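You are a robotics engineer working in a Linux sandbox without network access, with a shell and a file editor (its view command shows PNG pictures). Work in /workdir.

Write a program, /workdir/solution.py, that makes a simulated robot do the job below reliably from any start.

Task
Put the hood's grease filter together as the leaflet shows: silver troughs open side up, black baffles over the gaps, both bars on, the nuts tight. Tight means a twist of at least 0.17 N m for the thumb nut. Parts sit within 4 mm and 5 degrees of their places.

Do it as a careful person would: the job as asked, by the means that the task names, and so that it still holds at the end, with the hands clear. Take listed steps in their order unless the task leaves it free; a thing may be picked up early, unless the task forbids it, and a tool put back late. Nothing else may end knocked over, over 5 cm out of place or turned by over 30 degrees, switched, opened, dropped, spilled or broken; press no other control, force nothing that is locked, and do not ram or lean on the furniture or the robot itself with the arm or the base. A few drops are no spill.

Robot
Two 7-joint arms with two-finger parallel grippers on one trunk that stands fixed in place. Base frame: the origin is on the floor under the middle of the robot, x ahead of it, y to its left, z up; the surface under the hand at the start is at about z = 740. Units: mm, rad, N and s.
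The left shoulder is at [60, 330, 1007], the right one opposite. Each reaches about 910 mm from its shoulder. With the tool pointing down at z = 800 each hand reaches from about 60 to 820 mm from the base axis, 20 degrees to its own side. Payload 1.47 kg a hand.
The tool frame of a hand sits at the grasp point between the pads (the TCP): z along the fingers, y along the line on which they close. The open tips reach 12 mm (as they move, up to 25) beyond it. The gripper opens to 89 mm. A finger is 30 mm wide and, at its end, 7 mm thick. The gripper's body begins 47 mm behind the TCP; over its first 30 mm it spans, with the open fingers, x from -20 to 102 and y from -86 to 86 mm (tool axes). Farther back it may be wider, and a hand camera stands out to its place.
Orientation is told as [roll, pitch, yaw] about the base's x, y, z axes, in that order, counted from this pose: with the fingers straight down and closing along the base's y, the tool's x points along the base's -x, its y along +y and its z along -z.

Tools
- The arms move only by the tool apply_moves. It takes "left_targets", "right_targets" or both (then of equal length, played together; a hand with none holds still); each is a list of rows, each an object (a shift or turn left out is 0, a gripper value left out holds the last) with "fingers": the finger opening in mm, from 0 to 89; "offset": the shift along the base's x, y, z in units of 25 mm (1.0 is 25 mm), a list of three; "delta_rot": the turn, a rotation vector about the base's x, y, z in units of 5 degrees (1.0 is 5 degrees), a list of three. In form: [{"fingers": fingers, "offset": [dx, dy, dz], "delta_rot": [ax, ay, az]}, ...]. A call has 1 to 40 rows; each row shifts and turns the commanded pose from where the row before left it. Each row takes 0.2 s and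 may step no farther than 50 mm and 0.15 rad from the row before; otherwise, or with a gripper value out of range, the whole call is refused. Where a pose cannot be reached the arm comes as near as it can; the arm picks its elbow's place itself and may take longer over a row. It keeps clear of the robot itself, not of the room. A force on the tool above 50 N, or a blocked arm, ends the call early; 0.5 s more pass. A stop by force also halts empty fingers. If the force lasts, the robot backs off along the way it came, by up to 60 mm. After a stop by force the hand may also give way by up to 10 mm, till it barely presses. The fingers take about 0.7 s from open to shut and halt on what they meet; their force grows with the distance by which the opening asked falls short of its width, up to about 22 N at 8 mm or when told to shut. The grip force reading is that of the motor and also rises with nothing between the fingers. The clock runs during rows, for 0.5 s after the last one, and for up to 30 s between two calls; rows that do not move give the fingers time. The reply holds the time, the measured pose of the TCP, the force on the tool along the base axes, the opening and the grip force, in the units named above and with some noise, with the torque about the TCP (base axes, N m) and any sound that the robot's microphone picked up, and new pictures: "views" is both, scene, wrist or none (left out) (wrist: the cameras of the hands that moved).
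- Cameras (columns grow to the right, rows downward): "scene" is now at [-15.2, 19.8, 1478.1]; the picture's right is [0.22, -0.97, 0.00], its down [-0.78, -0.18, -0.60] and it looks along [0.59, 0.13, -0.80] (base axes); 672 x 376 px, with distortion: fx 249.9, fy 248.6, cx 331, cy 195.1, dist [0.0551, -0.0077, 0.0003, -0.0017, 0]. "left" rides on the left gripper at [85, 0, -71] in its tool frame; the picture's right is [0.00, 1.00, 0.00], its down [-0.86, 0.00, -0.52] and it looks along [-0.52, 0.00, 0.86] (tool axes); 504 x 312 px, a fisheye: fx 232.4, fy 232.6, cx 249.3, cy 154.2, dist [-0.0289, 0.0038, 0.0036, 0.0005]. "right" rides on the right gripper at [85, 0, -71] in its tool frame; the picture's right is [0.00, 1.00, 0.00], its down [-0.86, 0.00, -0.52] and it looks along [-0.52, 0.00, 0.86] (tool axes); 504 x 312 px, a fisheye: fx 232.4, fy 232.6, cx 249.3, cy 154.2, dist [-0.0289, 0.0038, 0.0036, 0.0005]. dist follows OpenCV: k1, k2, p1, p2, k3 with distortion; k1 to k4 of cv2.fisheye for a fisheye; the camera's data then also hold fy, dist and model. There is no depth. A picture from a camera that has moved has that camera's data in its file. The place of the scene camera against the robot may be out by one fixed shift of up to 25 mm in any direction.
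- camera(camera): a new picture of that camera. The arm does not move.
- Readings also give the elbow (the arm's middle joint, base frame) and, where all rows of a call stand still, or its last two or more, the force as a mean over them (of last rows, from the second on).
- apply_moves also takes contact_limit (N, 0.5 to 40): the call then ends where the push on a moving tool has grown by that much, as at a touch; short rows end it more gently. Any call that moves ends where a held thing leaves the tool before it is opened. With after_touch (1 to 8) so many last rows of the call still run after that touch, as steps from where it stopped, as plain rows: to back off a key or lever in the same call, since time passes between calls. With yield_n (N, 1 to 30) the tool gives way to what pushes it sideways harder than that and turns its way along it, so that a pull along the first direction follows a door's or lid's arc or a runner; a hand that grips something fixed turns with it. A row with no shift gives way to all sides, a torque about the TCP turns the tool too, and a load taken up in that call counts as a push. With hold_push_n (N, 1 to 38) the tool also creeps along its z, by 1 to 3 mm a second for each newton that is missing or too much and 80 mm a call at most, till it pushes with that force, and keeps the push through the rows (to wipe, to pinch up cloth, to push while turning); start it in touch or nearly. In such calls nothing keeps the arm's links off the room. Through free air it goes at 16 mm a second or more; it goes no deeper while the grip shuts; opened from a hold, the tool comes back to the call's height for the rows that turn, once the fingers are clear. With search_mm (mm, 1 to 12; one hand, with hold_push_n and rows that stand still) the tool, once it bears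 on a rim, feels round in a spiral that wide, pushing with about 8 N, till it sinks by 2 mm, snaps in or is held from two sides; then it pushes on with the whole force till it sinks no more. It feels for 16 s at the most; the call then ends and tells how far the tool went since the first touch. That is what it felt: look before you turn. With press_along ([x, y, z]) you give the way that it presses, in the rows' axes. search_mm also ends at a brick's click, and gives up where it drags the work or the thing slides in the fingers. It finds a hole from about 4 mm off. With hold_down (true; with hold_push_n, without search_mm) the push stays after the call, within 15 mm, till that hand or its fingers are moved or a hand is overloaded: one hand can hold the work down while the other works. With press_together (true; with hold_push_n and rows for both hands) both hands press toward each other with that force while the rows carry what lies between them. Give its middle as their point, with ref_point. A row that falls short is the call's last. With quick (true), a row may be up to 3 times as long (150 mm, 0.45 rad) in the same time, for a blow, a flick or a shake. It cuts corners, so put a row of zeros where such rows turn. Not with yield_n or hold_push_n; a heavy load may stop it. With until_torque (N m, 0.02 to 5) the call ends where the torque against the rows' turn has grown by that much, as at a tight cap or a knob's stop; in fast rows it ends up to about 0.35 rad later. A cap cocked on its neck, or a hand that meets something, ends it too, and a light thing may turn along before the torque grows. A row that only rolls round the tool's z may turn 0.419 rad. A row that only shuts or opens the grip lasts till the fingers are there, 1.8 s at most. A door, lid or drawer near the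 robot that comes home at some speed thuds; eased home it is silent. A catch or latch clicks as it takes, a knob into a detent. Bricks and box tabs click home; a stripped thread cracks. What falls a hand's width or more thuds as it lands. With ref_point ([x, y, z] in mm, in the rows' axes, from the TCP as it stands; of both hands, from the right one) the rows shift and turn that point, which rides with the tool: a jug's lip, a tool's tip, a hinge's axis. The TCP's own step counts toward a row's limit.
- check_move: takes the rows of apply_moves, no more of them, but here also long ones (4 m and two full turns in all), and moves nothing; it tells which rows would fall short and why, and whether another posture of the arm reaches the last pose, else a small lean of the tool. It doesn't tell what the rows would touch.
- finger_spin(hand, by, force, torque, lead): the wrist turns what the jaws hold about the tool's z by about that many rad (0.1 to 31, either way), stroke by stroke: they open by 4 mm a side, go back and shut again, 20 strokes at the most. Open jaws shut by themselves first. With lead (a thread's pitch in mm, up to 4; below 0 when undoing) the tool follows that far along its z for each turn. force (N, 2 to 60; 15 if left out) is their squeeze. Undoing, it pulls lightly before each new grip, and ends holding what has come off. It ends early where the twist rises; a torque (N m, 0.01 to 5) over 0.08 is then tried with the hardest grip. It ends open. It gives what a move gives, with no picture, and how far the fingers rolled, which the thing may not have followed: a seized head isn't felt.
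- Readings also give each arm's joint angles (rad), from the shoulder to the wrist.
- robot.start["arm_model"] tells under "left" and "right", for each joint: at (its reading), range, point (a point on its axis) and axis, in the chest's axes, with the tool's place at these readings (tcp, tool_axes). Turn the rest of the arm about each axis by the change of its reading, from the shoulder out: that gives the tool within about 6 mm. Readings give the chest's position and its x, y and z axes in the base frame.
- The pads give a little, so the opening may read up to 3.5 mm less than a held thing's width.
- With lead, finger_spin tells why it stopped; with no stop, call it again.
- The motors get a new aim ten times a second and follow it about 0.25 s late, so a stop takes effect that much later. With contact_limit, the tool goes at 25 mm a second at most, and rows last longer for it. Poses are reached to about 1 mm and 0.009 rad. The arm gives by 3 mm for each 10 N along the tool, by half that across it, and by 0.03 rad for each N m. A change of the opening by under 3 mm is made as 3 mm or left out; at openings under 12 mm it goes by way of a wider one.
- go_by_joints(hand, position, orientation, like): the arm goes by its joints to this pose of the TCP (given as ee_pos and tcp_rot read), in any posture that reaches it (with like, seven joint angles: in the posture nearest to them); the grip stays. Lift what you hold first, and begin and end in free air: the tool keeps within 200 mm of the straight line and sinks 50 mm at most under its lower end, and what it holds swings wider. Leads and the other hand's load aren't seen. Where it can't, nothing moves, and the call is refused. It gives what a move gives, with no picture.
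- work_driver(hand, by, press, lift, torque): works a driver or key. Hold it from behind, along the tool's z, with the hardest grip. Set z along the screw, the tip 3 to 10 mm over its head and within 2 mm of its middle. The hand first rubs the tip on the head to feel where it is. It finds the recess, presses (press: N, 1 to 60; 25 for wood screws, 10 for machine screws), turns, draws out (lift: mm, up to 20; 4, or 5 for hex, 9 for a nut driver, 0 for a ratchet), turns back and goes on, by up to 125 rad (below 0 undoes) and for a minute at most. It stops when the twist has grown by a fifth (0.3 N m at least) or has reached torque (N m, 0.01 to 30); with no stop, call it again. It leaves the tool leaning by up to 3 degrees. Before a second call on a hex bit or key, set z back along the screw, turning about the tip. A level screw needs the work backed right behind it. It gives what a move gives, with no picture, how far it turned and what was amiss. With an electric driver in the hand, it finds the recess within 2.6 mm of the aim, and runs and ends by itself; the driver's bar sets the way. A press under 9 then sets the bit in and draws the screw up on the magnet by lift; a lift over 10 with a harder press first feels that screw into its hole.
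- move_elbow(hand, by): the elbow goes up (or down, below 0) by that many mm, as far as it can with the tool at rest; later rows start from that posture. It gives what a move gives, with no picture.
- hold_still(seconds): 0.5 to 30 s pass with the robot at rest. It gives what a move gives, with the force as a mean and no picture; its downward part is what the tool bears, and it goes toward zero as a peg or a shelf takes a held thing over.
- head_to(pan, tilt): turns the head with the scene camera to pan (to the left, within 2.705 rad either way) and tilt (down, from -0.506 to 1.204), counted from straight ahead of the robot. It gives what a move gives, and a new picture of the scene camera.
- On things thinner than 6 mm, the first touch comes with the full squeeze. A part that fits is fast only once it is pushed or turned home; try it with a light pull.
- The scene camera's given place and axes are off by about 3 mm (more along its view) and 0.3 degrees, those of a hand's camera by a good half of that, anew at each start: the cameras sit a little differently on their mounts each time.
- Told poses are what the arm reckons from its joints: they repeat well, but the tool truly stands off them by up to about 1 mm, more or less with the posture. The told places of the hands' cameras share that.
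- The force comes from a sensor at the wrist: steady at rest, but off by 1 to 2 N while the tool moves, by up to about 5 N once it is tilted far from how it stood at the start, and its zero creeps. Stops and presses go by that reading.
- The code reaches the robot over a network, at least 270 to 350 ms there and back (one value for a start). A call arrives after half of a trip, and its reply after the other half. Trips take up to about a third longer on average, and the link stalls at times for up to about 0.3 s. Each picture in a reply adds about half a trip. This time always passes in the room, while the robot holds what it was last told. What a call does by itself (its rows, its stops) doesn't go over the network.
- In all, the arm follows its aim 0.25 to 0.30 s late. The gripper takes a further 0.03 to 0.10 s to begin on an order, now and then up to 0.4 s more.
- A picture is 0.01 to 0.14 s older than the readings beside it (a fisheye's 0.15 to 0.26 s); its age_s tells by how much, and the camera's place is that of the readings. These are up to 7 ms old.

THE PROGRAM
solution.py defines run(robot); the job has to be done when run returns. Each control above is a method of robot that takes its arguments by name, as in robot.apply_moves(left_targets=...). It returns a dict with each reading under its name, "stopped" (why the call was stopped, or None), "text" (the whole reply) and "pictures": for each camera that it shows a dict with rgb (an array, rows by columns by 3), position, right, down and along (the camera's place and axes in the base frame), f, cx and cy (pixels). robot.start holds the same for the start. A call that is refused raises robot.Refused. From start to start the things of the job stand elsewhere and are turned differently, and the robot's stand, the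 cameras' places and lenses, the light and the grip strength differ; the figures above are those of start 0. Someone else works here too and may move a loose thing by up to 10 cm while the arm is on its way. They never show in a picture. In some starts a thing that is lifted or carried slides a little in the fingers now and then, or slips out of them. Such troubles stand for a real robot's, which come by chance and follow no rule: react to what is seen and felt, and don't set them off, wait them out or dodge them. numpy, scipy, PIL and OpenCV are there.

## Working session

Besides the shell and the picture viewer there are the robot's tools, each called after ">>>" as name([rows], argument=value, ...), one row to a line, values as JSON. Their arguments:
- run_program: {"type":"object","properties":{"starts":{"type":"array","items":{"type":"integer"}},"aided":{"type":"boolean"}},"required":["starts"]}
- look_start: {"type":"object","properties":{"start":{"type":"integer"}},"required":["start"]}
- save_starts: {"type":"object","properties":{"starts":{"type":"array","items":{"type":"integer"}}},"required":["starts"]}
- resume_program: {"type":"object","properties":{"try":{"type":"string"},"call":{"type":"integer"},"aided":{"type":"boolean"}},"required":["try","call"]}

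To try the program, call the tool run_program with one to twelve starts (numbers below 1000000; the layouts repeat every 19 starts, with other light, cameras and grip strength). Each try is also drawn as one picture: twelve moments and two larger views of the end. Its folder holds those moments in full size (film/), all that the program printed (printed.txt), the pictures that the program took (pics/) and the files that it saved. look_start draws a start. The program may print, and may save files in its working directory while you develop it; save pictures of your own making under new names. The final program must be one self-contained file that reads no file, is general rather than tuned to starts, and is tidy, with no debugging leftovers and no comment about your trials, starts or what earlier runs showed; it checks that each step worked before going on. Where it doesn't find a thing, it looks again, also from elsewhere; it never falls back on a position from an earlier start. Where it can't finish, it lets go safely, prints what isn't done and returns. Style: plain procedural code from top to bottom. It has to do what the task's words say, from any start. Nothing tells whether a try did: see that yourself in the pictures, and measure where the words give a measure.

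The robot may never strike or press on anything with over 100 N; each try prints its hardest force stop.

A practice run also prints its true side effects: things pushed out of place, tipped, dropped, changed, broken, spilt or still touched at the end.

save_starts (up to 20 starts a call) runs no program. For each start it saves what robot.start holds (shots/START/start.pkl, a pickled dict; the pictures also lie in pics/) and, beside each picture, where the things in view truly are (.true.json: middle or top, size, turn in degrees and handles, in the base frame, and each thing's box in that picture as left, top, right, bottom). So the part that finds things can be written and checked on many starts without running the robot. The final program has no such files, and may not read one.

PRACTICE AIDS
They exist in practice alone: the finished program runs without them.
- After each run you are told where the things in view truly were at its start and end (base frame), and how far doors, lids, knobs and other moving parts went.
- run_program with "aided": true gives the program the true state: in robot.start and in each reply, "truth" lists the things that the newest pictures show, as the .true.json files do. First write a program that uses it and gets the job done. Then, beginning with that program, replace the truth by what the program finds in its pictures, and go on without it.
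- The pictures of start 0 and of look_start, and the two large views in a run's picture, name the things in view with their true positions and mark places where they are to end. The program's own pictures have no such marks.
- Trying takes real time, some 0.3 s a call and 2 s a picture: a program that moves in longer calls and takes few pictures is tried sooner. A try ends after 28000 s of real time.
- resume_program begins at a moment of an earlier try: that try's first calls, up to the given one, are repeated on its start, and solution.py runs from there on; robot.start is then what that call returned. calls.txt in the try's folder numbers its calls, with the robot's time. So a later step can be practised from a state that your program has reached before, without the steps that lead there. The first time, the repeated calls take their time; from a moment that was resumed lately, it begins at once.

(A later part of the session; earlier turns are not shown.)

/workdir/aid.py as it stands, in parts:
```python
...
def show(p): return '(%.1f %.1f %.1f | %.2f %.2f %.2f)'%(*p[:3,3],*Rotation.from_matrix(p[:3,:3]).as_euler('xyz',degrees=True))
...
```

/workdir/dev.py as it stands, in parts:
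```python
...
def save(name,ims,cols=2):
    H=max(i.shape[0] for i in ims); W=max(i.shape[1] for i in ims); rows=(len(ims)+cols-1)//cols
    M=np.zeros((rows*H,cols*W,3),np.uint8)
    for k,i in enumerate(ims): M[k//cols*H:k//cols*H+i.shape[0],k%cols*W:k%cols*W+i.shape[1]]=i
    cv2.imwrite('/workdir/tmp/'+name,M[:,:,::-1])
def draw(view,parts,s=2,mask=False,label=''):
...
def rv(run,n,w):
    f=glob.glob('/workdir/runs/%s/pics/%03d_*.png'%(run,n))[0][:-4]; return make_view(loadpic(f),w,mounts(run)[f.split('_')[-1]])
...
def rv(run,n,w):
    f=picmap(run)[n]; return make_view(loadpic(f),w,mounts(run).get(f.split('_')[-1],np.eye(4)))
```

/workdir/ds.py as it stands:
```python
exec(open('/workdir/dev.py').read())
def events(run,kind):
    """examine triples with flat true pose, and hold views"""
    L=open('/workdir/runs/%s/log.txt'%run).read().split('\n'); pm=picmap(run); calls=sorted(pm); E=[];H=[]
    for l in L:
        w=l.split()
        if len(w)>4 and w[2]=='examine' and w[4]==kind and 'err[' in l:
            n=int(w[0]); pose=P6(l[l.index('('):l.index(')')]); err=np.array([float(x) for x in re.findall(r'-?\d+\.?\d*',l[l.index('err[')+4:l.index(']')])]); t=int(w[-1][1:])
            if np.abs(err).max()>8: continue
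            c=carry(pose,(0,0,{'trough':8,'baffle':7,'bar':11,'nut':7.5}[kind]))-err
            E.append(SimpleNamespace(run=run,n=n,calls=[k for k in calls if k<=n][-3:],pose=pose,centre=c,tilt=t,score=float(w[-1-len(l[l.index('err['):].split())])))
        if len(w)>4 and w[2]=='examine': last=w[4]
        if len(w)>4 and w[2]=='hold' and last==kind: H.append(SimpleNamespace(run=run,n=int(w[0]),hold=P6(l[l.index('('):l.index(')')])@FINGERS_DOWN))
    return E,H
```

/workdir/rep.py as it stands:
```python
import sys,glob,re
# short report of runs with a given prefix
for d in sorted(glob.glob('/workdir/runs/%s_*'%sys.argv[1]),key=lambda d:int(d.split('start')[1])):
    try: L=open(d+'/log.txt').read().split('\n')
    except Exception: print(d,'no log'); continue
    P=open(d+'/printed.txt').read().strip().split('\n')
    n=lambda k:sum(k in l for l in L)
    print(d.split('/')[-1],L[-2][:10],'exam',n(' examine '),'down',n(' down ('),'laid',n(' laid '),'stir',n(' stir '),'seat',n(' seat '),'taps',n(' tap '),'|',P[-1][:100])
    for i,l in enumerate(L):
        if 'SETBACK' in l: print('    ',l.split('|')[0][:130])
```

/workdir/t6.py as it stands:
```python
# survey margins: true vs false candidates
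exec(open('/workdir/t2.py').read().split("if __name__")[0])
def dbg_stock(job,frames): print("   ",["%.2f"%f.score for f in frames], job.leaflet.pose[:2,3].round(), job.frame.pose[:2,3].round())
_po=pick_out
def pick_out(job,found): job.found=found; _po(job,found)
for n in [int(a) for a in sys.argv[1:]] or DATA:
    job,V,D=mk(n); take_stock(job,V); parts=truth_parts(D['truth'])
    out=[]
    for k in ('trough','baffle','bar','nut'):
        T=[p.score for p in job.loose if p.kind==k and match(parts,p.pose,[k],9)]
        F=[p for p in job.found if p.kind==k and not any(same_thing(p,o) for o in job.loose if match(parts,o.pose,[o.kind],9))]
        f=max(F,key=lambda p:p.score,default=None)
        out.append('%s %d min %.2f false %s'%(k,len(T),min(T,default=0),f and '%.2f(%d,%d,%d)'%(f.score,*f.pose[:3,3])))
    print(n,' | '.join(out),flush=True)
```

>>> run_program(starts=[0,2,3,4,5,8,11,13,14,17], aided=true)

```text
start 0: the program ran to its end; ended at 568 s after 314 calls; force stops 0; side effects: none; picture: runs/023_start0/film.png
truly, at the start (base frame, mm): filter frame middle [611.0, 87.0, 759.0], turned 93.0 degrees; silver trough middle [544.0, 354.0, 756.0], turned 1.0 degrees; silver trough middle [854.0, 432.0, 748.0], turned 177.0 degrees; silver trough middle [664.0, 357.0, 756.0], turned 1.0 degrees; silver trough middle [724.0, 358.0, 756.0], turned 1.0 degrees; silver trough middle [784.0, 359.0, 756.0], turned 1.0 degrees; black baffle middle [608.0, -185.0, 755.0], turned 2.0 degrees; black baffle middle [668.0, -183.0, 755.0], turned 2.0 degrees; black baffle middle [728.0, -181.0, 755.0], turned 2.0 degrees; black baffle middle [788.0, -180.0, 755.0], turned 2.0 degrees; clamp bar middle [666.0, 495.0, 759.0], turned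 1.0 degrees; clamp bar middle [678.0, -321.0, 759.0], turned 2.0 degrees; thumb nut middle [559.0, -99.0, 755.0], turned 116.0 degrees; thumb nut middle [505.0, -157.0, 751.0], turned 136.0 degrees; thumb nut middle [543.0, -236.0, 755.0], turned 80.0 degrees; thumb nut middle [509.0, -322.0, 749.0], turned 71.0 degrees
truly, at the end (base frame, mm): filter frame middle [441.0, 64.0, 759.0], turned 54.0 degrees; silver trough middle [497.0, 142.0, 752.0], turned 55.0 degrees; silver trough middle [468.0, 102.0, 752.0], turned 54.0 degrees; silver trough middle [441.0, 63.0, 752.0], turned 54.0 degrees; silver trough middle [413.0, 24.0, 752.0], turned 54.0 degrees; black baffle middle [605.0, -196.0, 755.0], turned 4.0 degrees; black baffle middle [665.0, -192.0, 755.0], turned 4.0 degrees; black baffle middle [725.0, -188.0, 755.0], turned 4.0 degrees; black baffle middle [785.0, -184.0, 755.0], turned 4.0 degrees; clamp bar middle [666.0, 495.0, 759.0], turned 1.0 degrees; clamp bar middle [679.0, -329.0, 759.0], turned 4.0 degrees; thumb nut middle [552.0, -111.0, 755.0], turned 119.0 degrees; thumb nut middle [499.0, -166.0, 751.0], turned 123.0 degrees; thumb nut middle [542.0, -249.0, 755.0], turned 82.0 degrees; thumb nut middle [509.0, -326.0, 749.0], turned 59.0 degrees; trough board middle [668.0, 387.0, 744.0], turned -89.0 degrees
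Setback: the trough is not where it was seen
Setback: the trough is not where it was seen
Setback: the trough is not where it was seen
Setback: the trough could not be set down
Setback: the trough is not where it was seen

start 2: the program ran to its end; ended at 1767 s after 570 calls; force stops 0; side effects: none; picture: runs/023_start2/film.png
truly, at the start (base frame, mm): filter frame middle [655.0, 10.0, 759.0], turned 163.0 degrees; silver trough middle [525.0, 279.0, 756.0], turned -1.0 degrees; silver trough middle [585.0, 278.0, 756.0], turned -1.0 degrees; silver trough middle [645.0, 278.0, 756.0], turned -1.0 degrees; silver trough middle [705.0, 277.0, 756.0], turned -1.0 degrees; silver trough middle [765.0, 276.0, 756.0], turned -1.0 degrees; black baffle middle [602.0, -258.0, 755.0], turned 1.0 degrees; black baffle middle [662.0, -257.0, 755.0], turned 1.0 degrees; black baffle middle [736.0, -235.0, 755.0], turned -177.0 degrees; black baffle middle [782.0, -254.0, 755.0], turned 1.0 degrees; clamp bar middle [728.0, 405.0, 759.0], turned 176.0 degrees; clamp bar middle [522.0, -387.0, 759.0], turned 0.0 degrees; thumb nut middle [546.0, -171.0, 755.0], turned -15.0 degrees; thumb nut middle [507.0, -165.0, 755.0], turned -149.0 degrees; thumb nut middle [507.0, -228.0, 755.0], turned -93.0 degrees; thumb nut middle [539.0, -276.0, 755.0], turned -32.0 degrees
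truly, at the end (base frame, mm): filter frame middle [568.0, 12.0, 759.0], turned 164.0 degrees; silver trough middle [660.0, -16.0, 752.0], turned -16.0 degrees; silver trough middle [614.0, -2.0, 752.0], turned -16.0 degrees; silver trough middle [568.0, 11.0, 752.0], turned -16.0 degrees; silver trough middle [522.0, 25.0, 752.0], turned -16.0 degrees; silver trough middle [476.0, 39.0, 752.0], turned -16.0 degrees; black baffle middle [638.0, -8.0, 757.0], turned -17.0 degrees; black baffle middle [591.0, 6.0, 757.0], turned -16.0 degrees; black baffle middle [546.0, 18.0, 757.0], turned 163.0 degrees; black baffle middle [499.0, 33.0, 757.0], turned -16.0 degrees; clamp bar middle [592.0, 93.0, 775.0], turned 164.0 degrees; clamp bar middle [544.0, -70.0, 775.0], turned -17.0 degrees; thumb nut middle [710.0, 59.0, 777.0], turned -119.0 degrees; thumb nut middle [426.0, -35.0, 777.0], turned -52.0 degrees; thumb nut middle [662.0, -104.0, 777.0], turned -84.0 degrees; thumb nut middle [474.0, 129.0, 777.0], turned -55.0 degrees
The filter is assembled and its nuts are tight.

start 3: the program ran to its end; ended at 840 s after 452 calls; force stops 0; side effects: none; picture: runs/023_start3/film.png
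truly, at the start (base frame, mm): filter frame middle [682.0, 91.0, 759.0], turned -84.0 degrees; silver trough middle [605.0, 365.0, 756.0], turned 0.0 degrees; silver trough middle [665.0, 365.0, 756.0], turned 0.0 degrees; silver trough middle [725.0, 365.0, 756.0], turned 0.0 degrees; silver trough middle [785.0, 365.0, 756.0], turned 0.0 degrees; silver trough middle [851.0, 442.0, 756.0], turned 15.0 degrees; black baffle middle [646.0, -183.0, 755.0], turned 0.0 degrees; black baffle middle [706.0, -182.0, 755.0], turned 0.0 degrees; black baffle middle [766.0, -182.0, 755.0], turned 0.0 degrees; black baffle middle [826.0, -181.0, 755.0], turned 0.0 degrees; clamp bar middle [627.0, 510.0, 759.0], turned -175.0 degrees; clamp bar middle [770.0, -323.0, 759.0], turned 175.0 degrees; thumb nut middle [586.0, -103.0, 755.0], turned -90.0 degrees; thumb nut middle [897.0, -230.0, 747.0], turned 94.0 degrees; thumb nut middle [573.0, -190.0, 755.0], turned -46.0 degrees; thumb nut middle [587.0, -268.0, 755.0], turned -90.0 degrees
truly, at the end (base frame, mm): filter frame middle [584.0, 82.0, 759.0], turned -83.0 degrees; silver trough middle [573.0, 177.0, 752.0], turned 96.0 degrees; silver trough middle [580.0, 129.0, 752.0], turned 97.0 degrees; silver trough middle [584.0, 81.0, 752.0], turned 97.0 degrees; silver trough middle [590.0, 34.0, 752.0], turned 97.0 degrees; silver trough middle [596.0, -14.0, 752.0], turned 97.0 degrees; black baffle middle [593.0, 9.0, 757.0], turned -84.0 degrees; black baffle middle [587.0, 56.0, 757.0], turned -83.0 degrees; black baffle middle [582.0, 105.0, 757.0], turned -83.0 degrees; black baffle middle [842.0, -181.0, 755.0], turned 1.0 degrees; clamp bar middle [627.0, 510.0, 759.0], turned -175.0 degrees; clamp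 bar middle [770.0, -323.0, 759.0], turned 175.0 degrees; thumb nut middle [586.0, -103.0, 755.0], turned -90.0 degrees; thumb nut middle [897.0, -230.0, 747.0], turned 94.0 degrees; thumb nut middle [573.0, -190.0, 755.0], turned -46.0 degrees; thumb nut middle [587.0, -268.0, 755.0], turned -90.0 degrees
Setback: no loose trough is in sight
Setback: the trough is no longer where it was
Setback: the fingers did not get hold of the baffle
Setback: no baffle can be gripped where it lies
Setback: no baffle can be gripped where it lies

start 4: the program ran to its end; ended at 1917 s after 709 calls; force stops 0; side effects: none; picture: runs/023_start4/film.png
truly, at the start (base frame, mm): filter frame middle [629.0, 41.0, 759.0], turned -170.0 degrees; silver trough middle [502.0, 320.0, 756.0], turned -1.0 degrees; silver trough middle [562.0, 320.0, 756.0], turned -1.0 degrees; silver trough middle [622.0, 319.0, 756.0], turned -1.0 degrees; silver trough middle [797.0, 377.0, 753.0], turned 2.0 degrees; silver trough middle [742.0, 318.0, 756.0], turned -1.0 degrees; black baffle middle [538.0, -240.0, 755.0], turned 8.0 degrees; black baffle middle [597.0, -232.0, 755.0], turned 8.0 degrees; black baffle middle [657.0, -224.0, 755.0], turned 8.0 degrees; black baffle middle [725.0, -217.0, 755.0], turned -176.0 degrees; clamp bar middle [628.0, 457.0, 759.0], turned -1.0 degrees; clamp bar middle [621.0, -368.0, 759.0], turned 8.0 degrees; thumb nut middle [459.0, -180.0, 755.0], turned -30.0 degrees; thumb nut middle [475.0, -223.0, 755.0], turned -82.0 degrees; thumb nut middle [494.0, -283.0, 755.0], turned -165.0 degrees; thumb nut middle [453.0, -372.0, 751.0], turned 11.0 degrees
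truly, at the end (base frame, mm): filter frame middle [594.0, 32.0, 759.0], turned -170.0 degrees; silver trough middle [688.0, 49.0, 752.0], turned 10.0 degrees; silver trough middle [641.0, 41.0, 752.0], turned 10.0 degrees; silver trough middle [594.0, 32.0, 752.0], turned 10.0 degrees; silver trough middle [499.0, 16.0, 752.0], turned 10.0 degrees; silver trough middle [547.0, 24.0, 752.0], turned 10.0 degrees; black baffle middle [666.0, 45.0, 757.0], turned 10.0 degrees; black baffle middle [619.0, 37.0, 757.0], turned 10.0 degrees; black baffle middle [572.0, 29.0, 757.0], turned 10.0 degrees; black baffle middle [523.0, 20.0, 757.0], turned -170.0 degrees; clamp bar middle [580.0, 115.0, 775.0], turned 10.0 degrees; clamp bar middle [609.0, -52.0, 775.0], turned 10.0 degrees; thumb nut middle [730.0, -31.0, 777.0], turned -51.0 degrees; thumb nut middle [487.0, -73.0, 777.0], turned -46.0 degrees; thumb nut middle [458.0, 95.0, 777.0], turned -100.0 degrees; thumb nut middle [700.0, 137.0, 777.0], turned 41.0 degrees
Setback: the trough is not where it was seen
Setback: no loose trough is in sight
Setback: no trough can be gripped where it lies
Setback: the trough is not where it was seen
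The filter is assembled and its nuts are tight.

start 5: the program ran to its end; ended at 1706 s after 620 calls; force stops 0; side effects: none; picture: runs/023_start5/film.png
truly, at the start (base frame, mm): filter frame middle [572.0, 91.0, 759.0], turned -90.0 degrees; silver trough middle [486.0, 375.0, 756.0], turned -3.0 degrees; silver trough middle [546.0, 372.0, 756.0], turned -3.0 degrees; silver trough middle [605.0, 368.0, 756.0], turned -3.0 degrees; silver trough middle [665.0, 365.0, 756.0], turned -3.0 degrees; silver trough middle [742.0, 373.0, 756.0], turned -10.0 degrees; black baffle middle [552.0, -172.0, 755.0], turned -3.0 degrees; black baffle middle [611.0, -175.0, 755.0], turned -3.0 degrees; black baffle middle [671.0, -178.0, 755.0], turned -3.0 degrees; black baffle middle [731.0, -182.0, 755.0], turned -3.0 degrees; clamp bar middle [618.0, 506.0, 759.0], turned -3.0 degrees; clamp bar middle [609.0, -313.0, 759.0], turned -3.0 degrees; thumb nut middle [447.0, -74.0, 752.0], turned -98.0 degrees; thumb nut middle [462.0, -142.0, 755.0], turned -8.0 degrees; thumb nut middle [490.0, -198.0, 755.0], turned -93.0 degrees; thumb nut middle [509.0, -96.0, 755.0], turned 141.0 degrees
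truly, at the end (base frame, mm): filter frame middle [570.0, 90.0, 759.0], turned -90.0 degrees; silver trough middle [569.0, 186.0, 752.0], turned 90.0 degrees; silver trough middle [570.0, 137.0, 752.0], turned 90.0 degrees; silver trough middle [570.0, 90.0, 752.0], turned 90.0 degrees; silver trough middle [570.0, 42.0, 752.0], turned 90.0 degrees; silver trough middle [570.0, -7.0, 752.0], turned 90.0 degrees; black baffle middle [569.0, 17.0, 757.0], turned -90.0 degrees; black baffle middle [570.0, 65.0, 757.0], turned -90.0 degrees; black baffle middle [570.0, 112.0, 757.0], turned -90.0 degrees; black baffle middle [569.0, 161.0, 757.0], turned 90.0 degrees; clamp bar middle [655.0, 90.0, 775.0], turned -90.0 degrees; clamp bar middle [484.0, 90.0, 775.0], turned 90.0 degrees; thumb nut middle [654.0, 213.0, 777.0], turned -23.0 degrees; thumb nut middle [655.0, -33.0, 777.0], turned -32.0 degrees; thumb nut middle [485.0, -33.0, 777.0], turned -59.0 degrees; thumb nut middle [484.0, 213.0, 777.0], turned -152.0 degrees
Setback: the left arm was stopped: stopped in row 7 (left hand): the held thing left the tool; the commanded pose is now the measured one
solution.py:572: RuntimeWarning: Mean of empty slice.
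  if shared.max() > best[0] * whole[top].mean():
  ret = ret.dtype.type(ret / rcount)
The filter is assembled and its nuts are tight.

start 8: the program ran to its end; ended at 1871 s after 662 calls; force stops 0; side effects: none; picture: runs/023_start8/film.png
truly, at the start (base frame, mm): filter frame middle [582.0, 44.0, 759.0], turned -7.0 degrees; silver trough middle [454.0, 329.0, 752.0], turned 0.0 degrees; silver trough middle [550.0, 286.0, 756.0], turned 3.0 degrees; silver trough middle [625.0, 315.0, 756.0], turned 0.0 degrees; silver trough middle [685.0, 315.0, 756.0], turned 0.0 degrees; silver trough middle [765.0, 265.0, 756.0], turned 176.0 degrees; black baffle middle [565.0, -235.0, 755.0], turned 0.0 degrees; black baffle middle [625.0, -235.0, 755.0], turned 0.0 degrees; black baffle middle [685.0, -235.0, 755.0], turned 0.0 degrees; black baffle middle [745.0, -235.0, 755.0], turned 0.0 degrees; clamp bar middle [630.0, 453.0, 759.0], turned 0.0 degrees; clamp bar middle [630.0, -373.0, 759.0], turned 0.0 degrees; thumb nut middle [459.0, -120.0, 747.0], turned -118.0 degrees; thumb nut middle [473.0, -230.0, 755.0], turned -126.0 degrees; thumb nut middle [463.0, -293.0, 751.0], turned 168.0 degrees; thumb nut middle [509.0, -156.0, 755.0], turned 57.0 degrees
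truly, at the end (base frame, mm): filter frame middle [582.0, 45.0, 759.0], turned -7.0 degrees; silver trough middle [677.0, 34.0, 752.0], turned -7.0 degrees; silver trough middle [630.0, 39.0, 752.0], turned -7.0 degrees; silver trough middle [583.0, 45.0, 752.0], turned -7.0 degrees; silver trough middle [535.0, 50.0, 752.0], turned -7.0 degrees; silver trough middle [487.0, 56.0, 752.0], turned -7.0 degrees; black baffle middle [604.0, 43.0, 757.0], turned -7.0 degrees; black baffle middle [560.0, 48.0, 757.0], turned -7.0 degrees; black baffle middle [512.0, 53.0, 757.0], turned -6.0 degrees; black baffle middle [653.0, 37.0, 757.0], turned 174.0 degrees; clamp bar middle [593.0, 129.0, 775.0], turned -7.0 degrees; clamp bar middle [573.0, -40.0, 775.0], turned -7.0 degrees; thumb nut middle [451.0, -26.0, 777.0], turned -171.0 degrees; thumb nut middle [695.0, -54.0, 777.0], turned -92.0 degrees; thumb nut middle [714.0, 115.0, 777.0], turned 7.0 degrees; thumb nut middle [470.0, 143.0, 777.0], turned 134.0 degrees
Setback: the trough slipped out of the fingers
Setback: the right arm was stopped: stopped in row 1 (right hand): the held thing left the tool; the commanded pose is now the measured one
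The filter is assembled and its nuts are tight.

start 11: the program ran to its end; ended at 2020 s after 664 calls; force stops 0; side effects: none; picture: runs/023_start11/film.png
truly, at the start (base frame, mm): filter frame middle [620.0, 1.0, 759.0], turned -173.0 degrees; silver trough middle [505.0, 315.0, 756.0], turned 0.0 degrees; silver trough middle [565.0, 315.0, 756.0], turned 0.0 degrees; silver trough middle [625.0, 315.0, 756.0], turned 0.0 degrees; silver trough middle [685.0, 315.0, 756.0], turned 0.0 degrees; silver trough middle [745.0, 315.0, 756.0], turned 0.0 degrees; black baffle middle [559.0, -238.0, 755.0], turned 0.0 degrees; black baffle middle [619.0, -238.0, 755.0], turned 0.0 degrees; black baffle middle [679.0, -238.0, 755.0], turned 0.0 degrees; black baffle middle [739.0, -238.0, 755.0], turned 0.0 degrees; clamp bar middle [630.0, 453.0, 759.0], turned 0.0 degrees; clamp bar middle [624.0, -376.0, 759.0], turned 0.0 degrees; thumb nut middle [467.0, -283.0, 755.0], turned -171.0 degrees; thumb nut middle [792.0, -344.0, 751.0], turned 86.0 degrees; thumb nut middle [792.0, -243.0, 751.0], turned 123.0 degrees; thumb nut middle [471.0, -179.0, 755.0], turned -60.0 degrees
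truly, at the end (base frame, mm): filter frame middle [577.0, 0.0, 759.0], turned -173.0 degrees; silver trough middle [672.0, 11.0, 752.0], turned 7.0 degrees; silver trough middle [625.0, 6.0, 752.0], turned 7.0 degrees; silver trough middle [577.0, 0.0, 752.0], turned 7.0 degrees; silver trough middle [530.0, -6.0, 752.0], turned 7.0 degrees; silver trough middle [482.0, -11.0, 752.0], turned 7.0 degrees; black baffle middle [649.0, 9.0, 757.0], turned 7.0 degrees; black baffle middle [602.0, 4.0, 757.0], turned 7.0 degrees; black baffle middle [555.0, -3.0, 757.0], turned 7.0 degrees; black baffle middle [506.0, -8.0, 757.0], turned 7.0 degrees; clamp bar middle [567.0, 84.0, 775.0], turned 7.0 degrees; clamp bar middle [587.0, -84.0, 775.0], turned 7.0 degrees; thumb nut middle [709.0, -69.0, 777.0], turned -93.0 degrees; thumb nut middle [688.0, 100.0, 777.0], turned -9.0 degrees; thumb nut middle [444.0, 69.0, 777.0], turned 25.0 degrees; thumb nut middle [465.0, -100.0, 777.0], turned 6.0 degrees
Setback: the trough has shifted in the fingers
Setback: the fingers did not get hold of the trough
The filter is assembled and its nuts are tight.

start 13: the program ran to its end; ended at 1642 s after 598 calls; force stops 0; side effects: none; picture: runs/023_start13/film.png
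truly, at the start (base frame, mm): filter frame middle [613.0, 25.0, 759.0], turned 179.0 degrees; silver trough middle [485.0, 275.0, 756.0], turned -2.0 degrees; silver trough middle [545.0, 274.0, 756.0], turned -2.0 degrees; silver trough middle [605.0, 272.0, 756.0], turned -2.0 degrees; silver trough middle [665.0, 270.0, 756.0], turned -2.0 degrees; silver trough middle [725.0, 269.0, 756.0], turned -2.0 degrees; black baffle middle [550.0, -232.0, 755.0], turned -3.0 degrees; black baffle middle [610.0, -235.0, 755.0], turned -3.0 degrees; black baffle middle [670.0, -238.0, 755.0], turned -3.0 degrees; black baffle middle [730.0, -242.0, 755.0], turned -3.0 degrees; clamp bar middle [613.0, 410.0, 759.0], turned -2.0 degrees; clamp bar middle [607.0, -373.0, 759.0], turned -3.0 degrees; thumb nut middle [500.0, -295.0, 755.0], turned 100.0 degrees; thumb nut middle [787.0, -205.0, 750.0], turned 80.0 degrees; thumb nut middle [453.0, -128.0, 751.0], turned -104.0 degrees; thumb nut middle [460.0, -201.0, 755.0], turned 123.0 degrees
truly, at the end (base frame, mm): filter frame middle [606.0, 24.0, 759.0], turned 179.0 degrees; silver trough middle [702.0, 23.0, 752.0], turned -1.0 degrees; silver trough middle [654.0, 24.0, 752.0], turned -1.0 degrees; silver trough middle [606.0, 24.0, 752.0], turned -1.0 degrees; silver trough middle [558.0, 24.0, 752.0], turned -1.0 degrees; silver trough middle [510.0, 25.0, 752.0], turned -1.0 degrees; black baffle middle [680.0, 23.0, 757.0], turned -1.0 degrees; black baffle middle [632.0, 24.0, 757.0], turned -1.0 degrees; black baffle middle [584.0, 25.0, 757.0], turned -1.0 degrees; black baffle middle [534.0, 24.0, 757.0], turned -1.0 degrees; clamp bar middle [606.0, 108.0, 775.0], turned -1.0 degrees; clamp bar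 middle [606.0, -61.0, 775.0], turned -1.0 degrees; thumb nut middle [482.0, -60.0, 777.0], turned 45.0 degrees; thumb nut middle [730.0, 108.0, 777.0], turned 140.0 degrees; thumb nut middle [484.0, 110.0, 777.0], turned 35.0 degrees; thumb nut middle [728.0, -62.0, 777.0], turned 130.0 degrees
The filter is assembled and its nuts are tight.

start 14: the program ran to its end; ended at 1806 s after 698 calls; force stops 0; side effects: none; picture: runs/023_start14/film.png
truly, at the start (base frame, mm): filter frame middle [658.0, 43.0, 759.0], turned -88.0 degrees; silver trough middle [535.0, 319.0, 756.0], turned -2.0 degrees; silver trough middle [595.0, 317.0, 756.0], turned -2.0 degrees; silver trough middle [655.0, 315.0, 756.0], turned -2.0 degrees; silver trough middle [714.0, 313.0, 756.0], turned -2.0 degrees; silver trough middle [774.0, 311.0, 756.0], turned -2.0 degrees; black baffle middle [615.0, -235.0, 755.0], turned 0.0 degrees; black baffle middle [675.0, -235.0, 755.0], turned 0.0 degrees; black baffle middle [735.0, -235.0, 755.0], turned 0.0 degrees; black baffle middle [812.0, -208.0, 755.0], turned -176.0 degrees; clamp bar middle [664.0, 453.0, 759.0], turned -2.0 degrees; clamp bar middle [680.0, -373.0, 759.0], turned 0.0 degrees; thumb nut middle [512.0, -170.0, 751.0], turned 94.0 degrees; thumb nut middle [500.0, -229.0, 752.0], turned 94.0 degrees; thumb nut middle [535.0, -276.0, 755.0], turned 136.0 degrees; thumb nut middle [511.0, -336.0, 749.0], turned 153.0 degrees
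truly, at the end (base frame, mm): filter frame middle [610.0, 44.0, 759.0], turned -89.0 degrees; silver trough middle [608.0, 139.0, 752.0], turned 91.0 degrees; silver trough middle [609.0, 91.0, 752.0], turned 91.0 degrees; silver trough middle [610.0, 43.0, 752.0], turned 91.0 degrees; silver trough middle [612.0, -5.0, 752.0], turned 91.0 degrees; silver trough middle [613.0, -53.0, 752.0], turned 92.0 degrees; black baffle middle [612.0, -30.0, 757.0], turned -89.0 degrees; black baffle middle [611.0, 19.0, 757.0], turned -89.0 degrees; black baffle middle [610.0, 66.0, 757.0], turned -89.0 degrees; black baffle middle [609.0, 115.0, 757.0], turned -89.0 degrees; clamp bar middle [695.0, 45.0, 775.0], turned -89.0 degrees; clamp bar middle [525.0, 42.0, 775.0], turned 91.0 degrees; thumb nut middle [528.0, -81.0, 777.0], turned -129.0 degrees; thumb nut middle [523.0, 165.0, 777.0], turned 158.0 degrees; thumb nut middle [698.0, -77.0, 777.0], turned 143.0 degrees; thumb nut middle [503.0, -332.0, 747.0], turned -154.0 degrees
Setback: the left arm was stopped: stopped in row 4 (left hand): the held thing left the tool; the commanded pose is now the measured one
Setback: the right arm was stopped: stopped in row 5 (right hand): the held thing left the tool; the commanded pose is now the measured one
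Setback: the right arm was stopped: stopped in row 4 (right hand): the held thing left the tool; the commanded pose is now the measured one
Setback: no nut can be gripped where it lies
Setback: no nut can be gripped where it lies

start 17: the program ran to its end; ended at 2122 s after 818 calls; force stops 0; side effects: none; picture: runs/023_start17/film.png
truly, at the start (base frame, mm): filter frame middle [640.0, 140.0, 759.0], turned -90.0 degrees; silver trough middle [517.0, 396.0, 756.0], turned -150.0 degrees; silver trough middle [615.0, 415.0, 756.0], turned 0.0 degrees; silver trough middle [662.0, 397.0, 756.0], turned -178.0 degrees; silver trough middle [735.0, 415.0, 756.0], turned 0.0 degrees; silver trough middle [795.0, 415.0, 756.0], turned 0.0 degrees; black baffle middle [601.0, -137.0, 755.0], turned -2.0 degrees; black baffle middle [661.0, -139.0, 755.0], turned -2.0 degrees; black baffle middle [721.0, -141.0, 755.0], turned -2.0 degrees; black baffle middle [781.0, -143.0, 755.0], turned -2.0 degrees; clamp bar middle [680.0, 553.0, 759.0], turned 0.0 degrees; clamp bar middle [661.0, -277.0, 759.0], turned -2.0 degrees; thumb nut middle [539.0, -32.0, 755.0], turned -92.0 degrees; thumb nut middle [537.0, -93.0, 755.0], turned 9.0 degrees; thumb nut middle [509.0, -173.0, 755.0], turned 122.0 degrees; thumb nut middle [517.0, -220.0, 755.0], turned 88.0 degrees
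truly, at the end (base frame, mm): filter frame middle [601.0, 140.0, 759.0], turned -90.0 degrees; silver trough middle [601.0, 235.0, 752.0], turned -90.0 degrees; silver trough middle [601.0, 43.0, 752.0], turned 90.0 degrees; silver trough middle [602.0, 91.0, 752.0], turned -90.0 degrees; silver trough middle [600.0, 187.0, 752.0], turned 90.0 degrees; silver trough middle [601.0, 140.0, 752.0], turned 90.0 degrees; black baffle middle [602.0, 66.0, 757.0], turned -90.0 degrees; black baffle middle [601.0, 212.0, 757.0], turned 90.0 degrees; black baffle middle [600.0, 165.0, 757.0], turned 91.0 degrees; black baffle middle [601.0, 115.0, 757.0], turned 90.0 degrees; clamp bar middle [685.0, 140.0, 775.0], turned -90.0 degrees; clamp bar middle [516.0, 140.0, 775.0], turned 90.0 degrees; thumb nut middle [685.0, 263.0, 777.0], turned -148.0 degrees; thumb nut middle [515.0, 262.0, 777.0], turned -36.0 degrees; thumb nut middle [687.0, 17.0, 777.0], turned 68.0 degrees; thumb nut middle [517.0, 16.0, 777.0], turned 96.0 degrees
Setback: the fingers met something on their way to the trough
Setback: the fingers met something on their way to the trough
Setback: the fingers met something on their way to the trough
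Setback: the right arm was stopped: stopped in row 4 (right hand): the held thing left the tool; the commanded pose is now the measured one
The filter is assembled and its nuts are tight.
```

```bash
cd /workdir; python3 rep.py 023 | grep -v SETBACK
cut -c1-210 runs/023_start0/log.txt | grep -v ' aim ' | grep -vE '^ *[0-9]+ +[0-9]+ +(baffle|bar|nut) ' | sed 's/stopped in row.*//' | awk '$1>130'
```

```text
023_start0  314   567 exam 10 down 2 laid 4 stir 2 seat 4 taps 0 | Setback: the trough is not where it was seen
023_start2  567  1760 exam 17 down 2 laid 11 stir 8 seat 30 taps 13 | The filter is assembled and its nuts are tight.
023_start3  452   840 exam 15 down 3 laid 8 stir 7 seat 13 taps 0 | Setback: no baffle can be gripped where it lies
023_start4  706  1909 exam 20 down 2 laid 11 stir 4 seat 30 taps 17 | The filter is assembled and its nuts are tight.
023_start5  617  1699 exam 19 down 3 laid 11 stir 2 seat 30 taps 19 | The filter is assembled and its nuts are tight.
023_start8  659  1862 exam 22 down 5 laid 11 stir 4 seat 30 taps 12 | The filter is assembled and its nuts are tight.
023_start11  661  2013 exam 19 down 3 laid 12 stir 7 seat 30 taps 13 | The filter is assembled and its nuts are tight.
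023_start13  595  1635 exam 17 down 2 laid 11 stir 4 seat 30 taps 18 | The filter is assembled and its nuts are tight.
023_start14  698  1805 exam 26 down 3 laid 11 stir 5 seat 25 taps 10 | Setback: no nut can be gripped where it lies
023_start17  815  2115 exam 24 down 5 laid 11 stir 8 seat 30 taps 19 | The filter is assembled and its nuts are tight.
 134   229 examine left trough (784.0 358.6 748.4 | 0.60 -0.37 91.33) 0.63 err[ 0.1 -0.5  0.4] t0
 137   232    grip (783.6 343.8 775.7 | -3.00 0.01 91.31) w30/43 room 5.0 shallow 0.8 exact 0 cost -6.5 seen 0.63 0.2
 142   240    shut [783.4, 344.8, 775.1] F[0.7, 0.1, -0.1] T[-0.13, 0.11, -0.01] w30.4 
 146   250    down (434.0 71.8 765.3 | 0.00 0.01 90.00) above 2.4 True
 154   259 examine left trough (434.6 84.5 740.1 | 3.22 -1.00 89.82) 0.60 err[ 0.1 -1.6  0.1] t0
 157   262    grip (435.1 69.8 767.7 | 0.00 -0.00 89.81) w30/43 room 5.0 shallow 0.0 exact 1 cost -10.5 seen 0.75 0.3
 161   269    shut [435.1, 70.2, 766.3] F[0.5, -0.1, -0.3] T[0.01, 0.08, 0.01] w29.9 
 164   274    hold (-15.3 -0.1 26.2 | -0.03 0.06 0.02) 0.71
 164   274    frame (593.1 86.6 739.9 | 0.00 -0.00 93.40) 0.77 err[ 0.1 -0.4 -0.1] t0
 167   280    laid 0.6 [611.6, 39.1, 770.6] F[0.5, 0.7, 0.5] T[-0.05, -0.07, -0.01] w29.9 
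 171   285    seat trough 1 (0.7 0.6 0.1 | 2.43 -0.25 -0.09) 0.76
 177   294 examine left trough (858.0 432.2 737.7 | -13.69 -1.75 87.12) 0.45 err[ 2.1  0.  -2.5] t0
 177   294 SETBACK the trough is not where it was seen | [808.8, 404.1, 830.5] F[0.6, 0.4, 0.5] T[-0.04, 0.08, -0.02] w88.9 
 177   294    truth [('trough', [854.0, 432.0, 748.0], 177.0, 0)]
 200   333 stock frame (593.4 86.4 740.0 | 0.00 -0.00 93.59) 1.26 ['1.26', '0.71', '0.73'] leaflet [850. 108.] 0.92 3
 200   333     trough (853,432,737|0.40)
 208   356 examine left trough (852.9 431.6 739.1 | 1.61 0.11 86.89) 0.48 err[-0.9 -0.4 -0.9] t0
 208   356 SETBACK the trough is not where it was seen | [805.3, 403.6, 830.4] F[-0.1, 0.0, 0.2] T[0.02, -0.02, -0.01] w88.9 
 208   356    truth [('trough', [854.0, 432.0, 748.0], 177.0, 0)]
 231   393 stock frame (593.2 86.2 740.0 | -0.00 0.00 93.53) 1.17 ['1.17', '0.86', '0.74'] leaflet [850. 102.] 0.98 3
 231   393     trough (852,432,737|0.50)
 239   419 examine left trough (853.1 431.5 740.6 | 2.12 0.37 86.41) 0.49 err[-0.6 -0.4  0.6] t0
 239   419 SETBACK the trough is not where it was seen | [803.7, 403.9, 830.9] F[0.2, -0.1, 0.7] T[0.04, 0.04, -0.01] w88.9 
 239   419    truth [('trough', [854.0, 432.0, 748.0], 177.0, 0)]
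 262   456 stock frame (593.2 86.4 740.0 | 0.00 -0.00 93.56) 1.29 ['1.29', '0.79', '0.79'] leaflet [850. 102.] 0.98 3
 262   456     trough (564,211,751|0.46)
 270   479 examine left trough (591.3 212.9 748.7 | 19.48 -0.20 3.79) 0.57 err[ 3.5 28.3  4.3] t0
 273   485    grip (606.9 203.3 778.8 | -19.48 0.20 -176.21) w30/36 room 1.6 shallow 4.2 exact 0 cost -0.3 seen 0.71 1.5
 278   498    shut [607.5, 203.6, 779.5] F[0.4, 1.0, 1.0] T[-0.25, -0.09, -0.1] w27.6 
 282   507    down (433.2 71.4 765.3 | 0.00 0.00 90.00) above 19.0 True
 282   507 SETBACK the trough could not be set down | [433.8, 71.5, 784.3] F[0.0, -0.2, 0.9] T[0.03, 0.05, 0.0] w0.0 
 282   507    truth []
 306   545 stock frame (440.7 63.4 740.0 | -0.00 -0.00 54.36) 1.27 ['1.27', '0.84', '0.73'] leaflet [850. 102.] 0.98 3
 306   545     trough (514,157,739|0.44)
 314   567 examine left trough (517.0 158.6 740.4 | 13.72 -1.83 144.26) 0.55 err[21.3 18.  -3.9] t0
 314   567 SETBACK the trough is not where it was seen | [519.7, 112.2, 824.7] F[0.1, 0.5, 0.6] T[-0.06, 0.01, 0.0] w88.9 
 314   567    truth [('trough', [497.0, 142.0, 752.0], 55.0, 0), ('trough', [468.0, 102.0, 752.0], 54.0, 0)]
```

View /workdir/runs/023_start0/film.png

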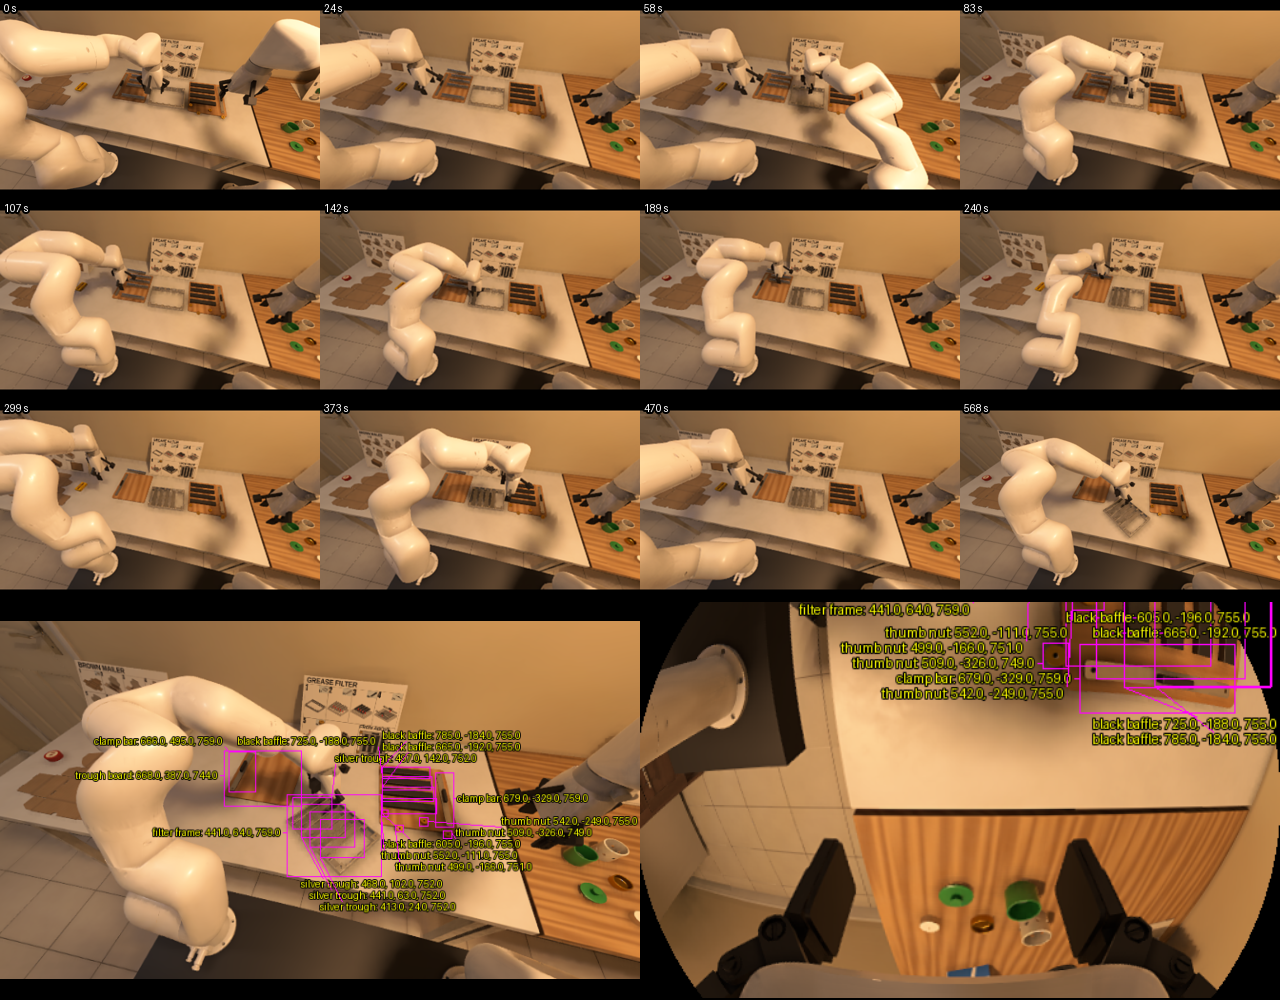

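```bash
cd /workdir && cat > /tmp/v3.py <<'EOF'
exec(open('/workdir/ds.py').read())
ims=[]
E,H=events('023_start0','trough')
for e in E[-3:-2]+[x for x in events('023_start4','trough')[0] if x.tilt>10][:1]:
    V=[rv(e.run,n,89) for n in e.calls]; print(e.n,show(e.pose),e.centre)
    for v in V: ims.append(draw(v,[('trough',e.pose)],2)[:,200:800])
save('m.png',ims,3)
EOF
python3 /tmp/v3.py; cut -c1-210 runs/023_start4/log.txt | grep -E 'examine.*trough|SETB|trough \(|grip|shut' | awk '$1>130 && $1<330'
```

```text
177 (858.0 432.2 737.7 | -13.69 -1.75 87.12) [853.99711642 432.05806239 747.96909826]
280 (795.0 377.6 745.7 | 18.88 -1.15 91.72) [796.9920908  376.92584745 753.06806228]
 137   241 examine left trough (740.8 319.5 746.8 | 5.26 -0.21 89.36) 0.44 err[56.5 18.5 -1.2] t0
 137   241 SETBACK the trough is not where it was seen | [706.7, 292.6, 824.8] F[0.0, 0.1, -0.4] T[-0.02, 0.01, -0.01] w88.8 
 160   280     trough (685,302,746|0.72)
 168   304 examine left trough (684.6 302.7 747.5 | 1.37 -0.46 91.08) 0.64 err[-0.2  1.7 -0.5] t0
 171   308    grip (685.1 287.7 775.7 | 0.00 -0.00 91.09) w30/43 room 5.0 shallow 0.0 exact 1 cost -10.5 seen 0.61 0.2
 176   316    shut [685.1, 288.0, 775.4] F[0.4, 0.1, 0.0] T[0.06, 0.07, -0.01] w29.9 
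 187   334 SETBACK no loose trough is in sight | [533.4, -8.5, 840.9] F[0.5, 0.1, -0.1] T[-0.01, 0.07, 0.0] w88.8 
 210   373     trough (681,47,736|0.56)
 218   397 examine left trough (677.4 50.9 739.7 | 33.60 -0.04 99.47) 0.57 err[30.7 14.6 -5.6] t0
 218   397 SETBACK no trough can be gripped where it lies | [653.1, 11.9, 824.1] F[0.3, -0.3, -0.1] T[0.05, 0.04, 0.01] w88.8 
 241   437     trough (677,53,740|0.47)
 249   462 examine left trough (676.5 48.3 743.2 | -3.10 -0.74 99.52) 0.00 err[25.1 11.2 -0.8] t0
 249   462 SETBACK the trough is not where it was seen | [647.8, 17.8, 823.3] F[0.5, -0.2, 0.3] T[0.01, 0.08, 0.0] w88.8 
 272   503     trough (795,378,744|0.51)
 280   526 examine left trough (795.0 377.6 745.7 | 18.88 -1.15 91.72) 0.63 err[0.6 0.6 0.2] t18
 283   529    grip (783.5 391.3 777.1 | -2.10 -2.22 92.34) w1/14 room 2.9 shallow 0.2 exact 0 cost 5.5 seen 0.63 0.6
 288   537    shut [782.7, 392.2, 776.5] F[0.4, -0.6, 0.1] T[0.1, 0.08, 0.0] w2.3 
 300   556 examine left trough (417.1 247.1 740.4 | 2.03 -0.13 90.35) 0.65 err[-0.7  1.1  0.4] t0
 303   560    grip (417.5 232.3 767.7 | 0.00 -0.00 90.46) w30/43 room 5.0 shallow 0.0 exact 1 cost -10.5 seen 0.70 0.2
 308   569    shut [417.9, 232.4, 767.6] F[0.5, -0.7, 0.7] T[-0.01, 0.09, 0.01] w29.9 
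```

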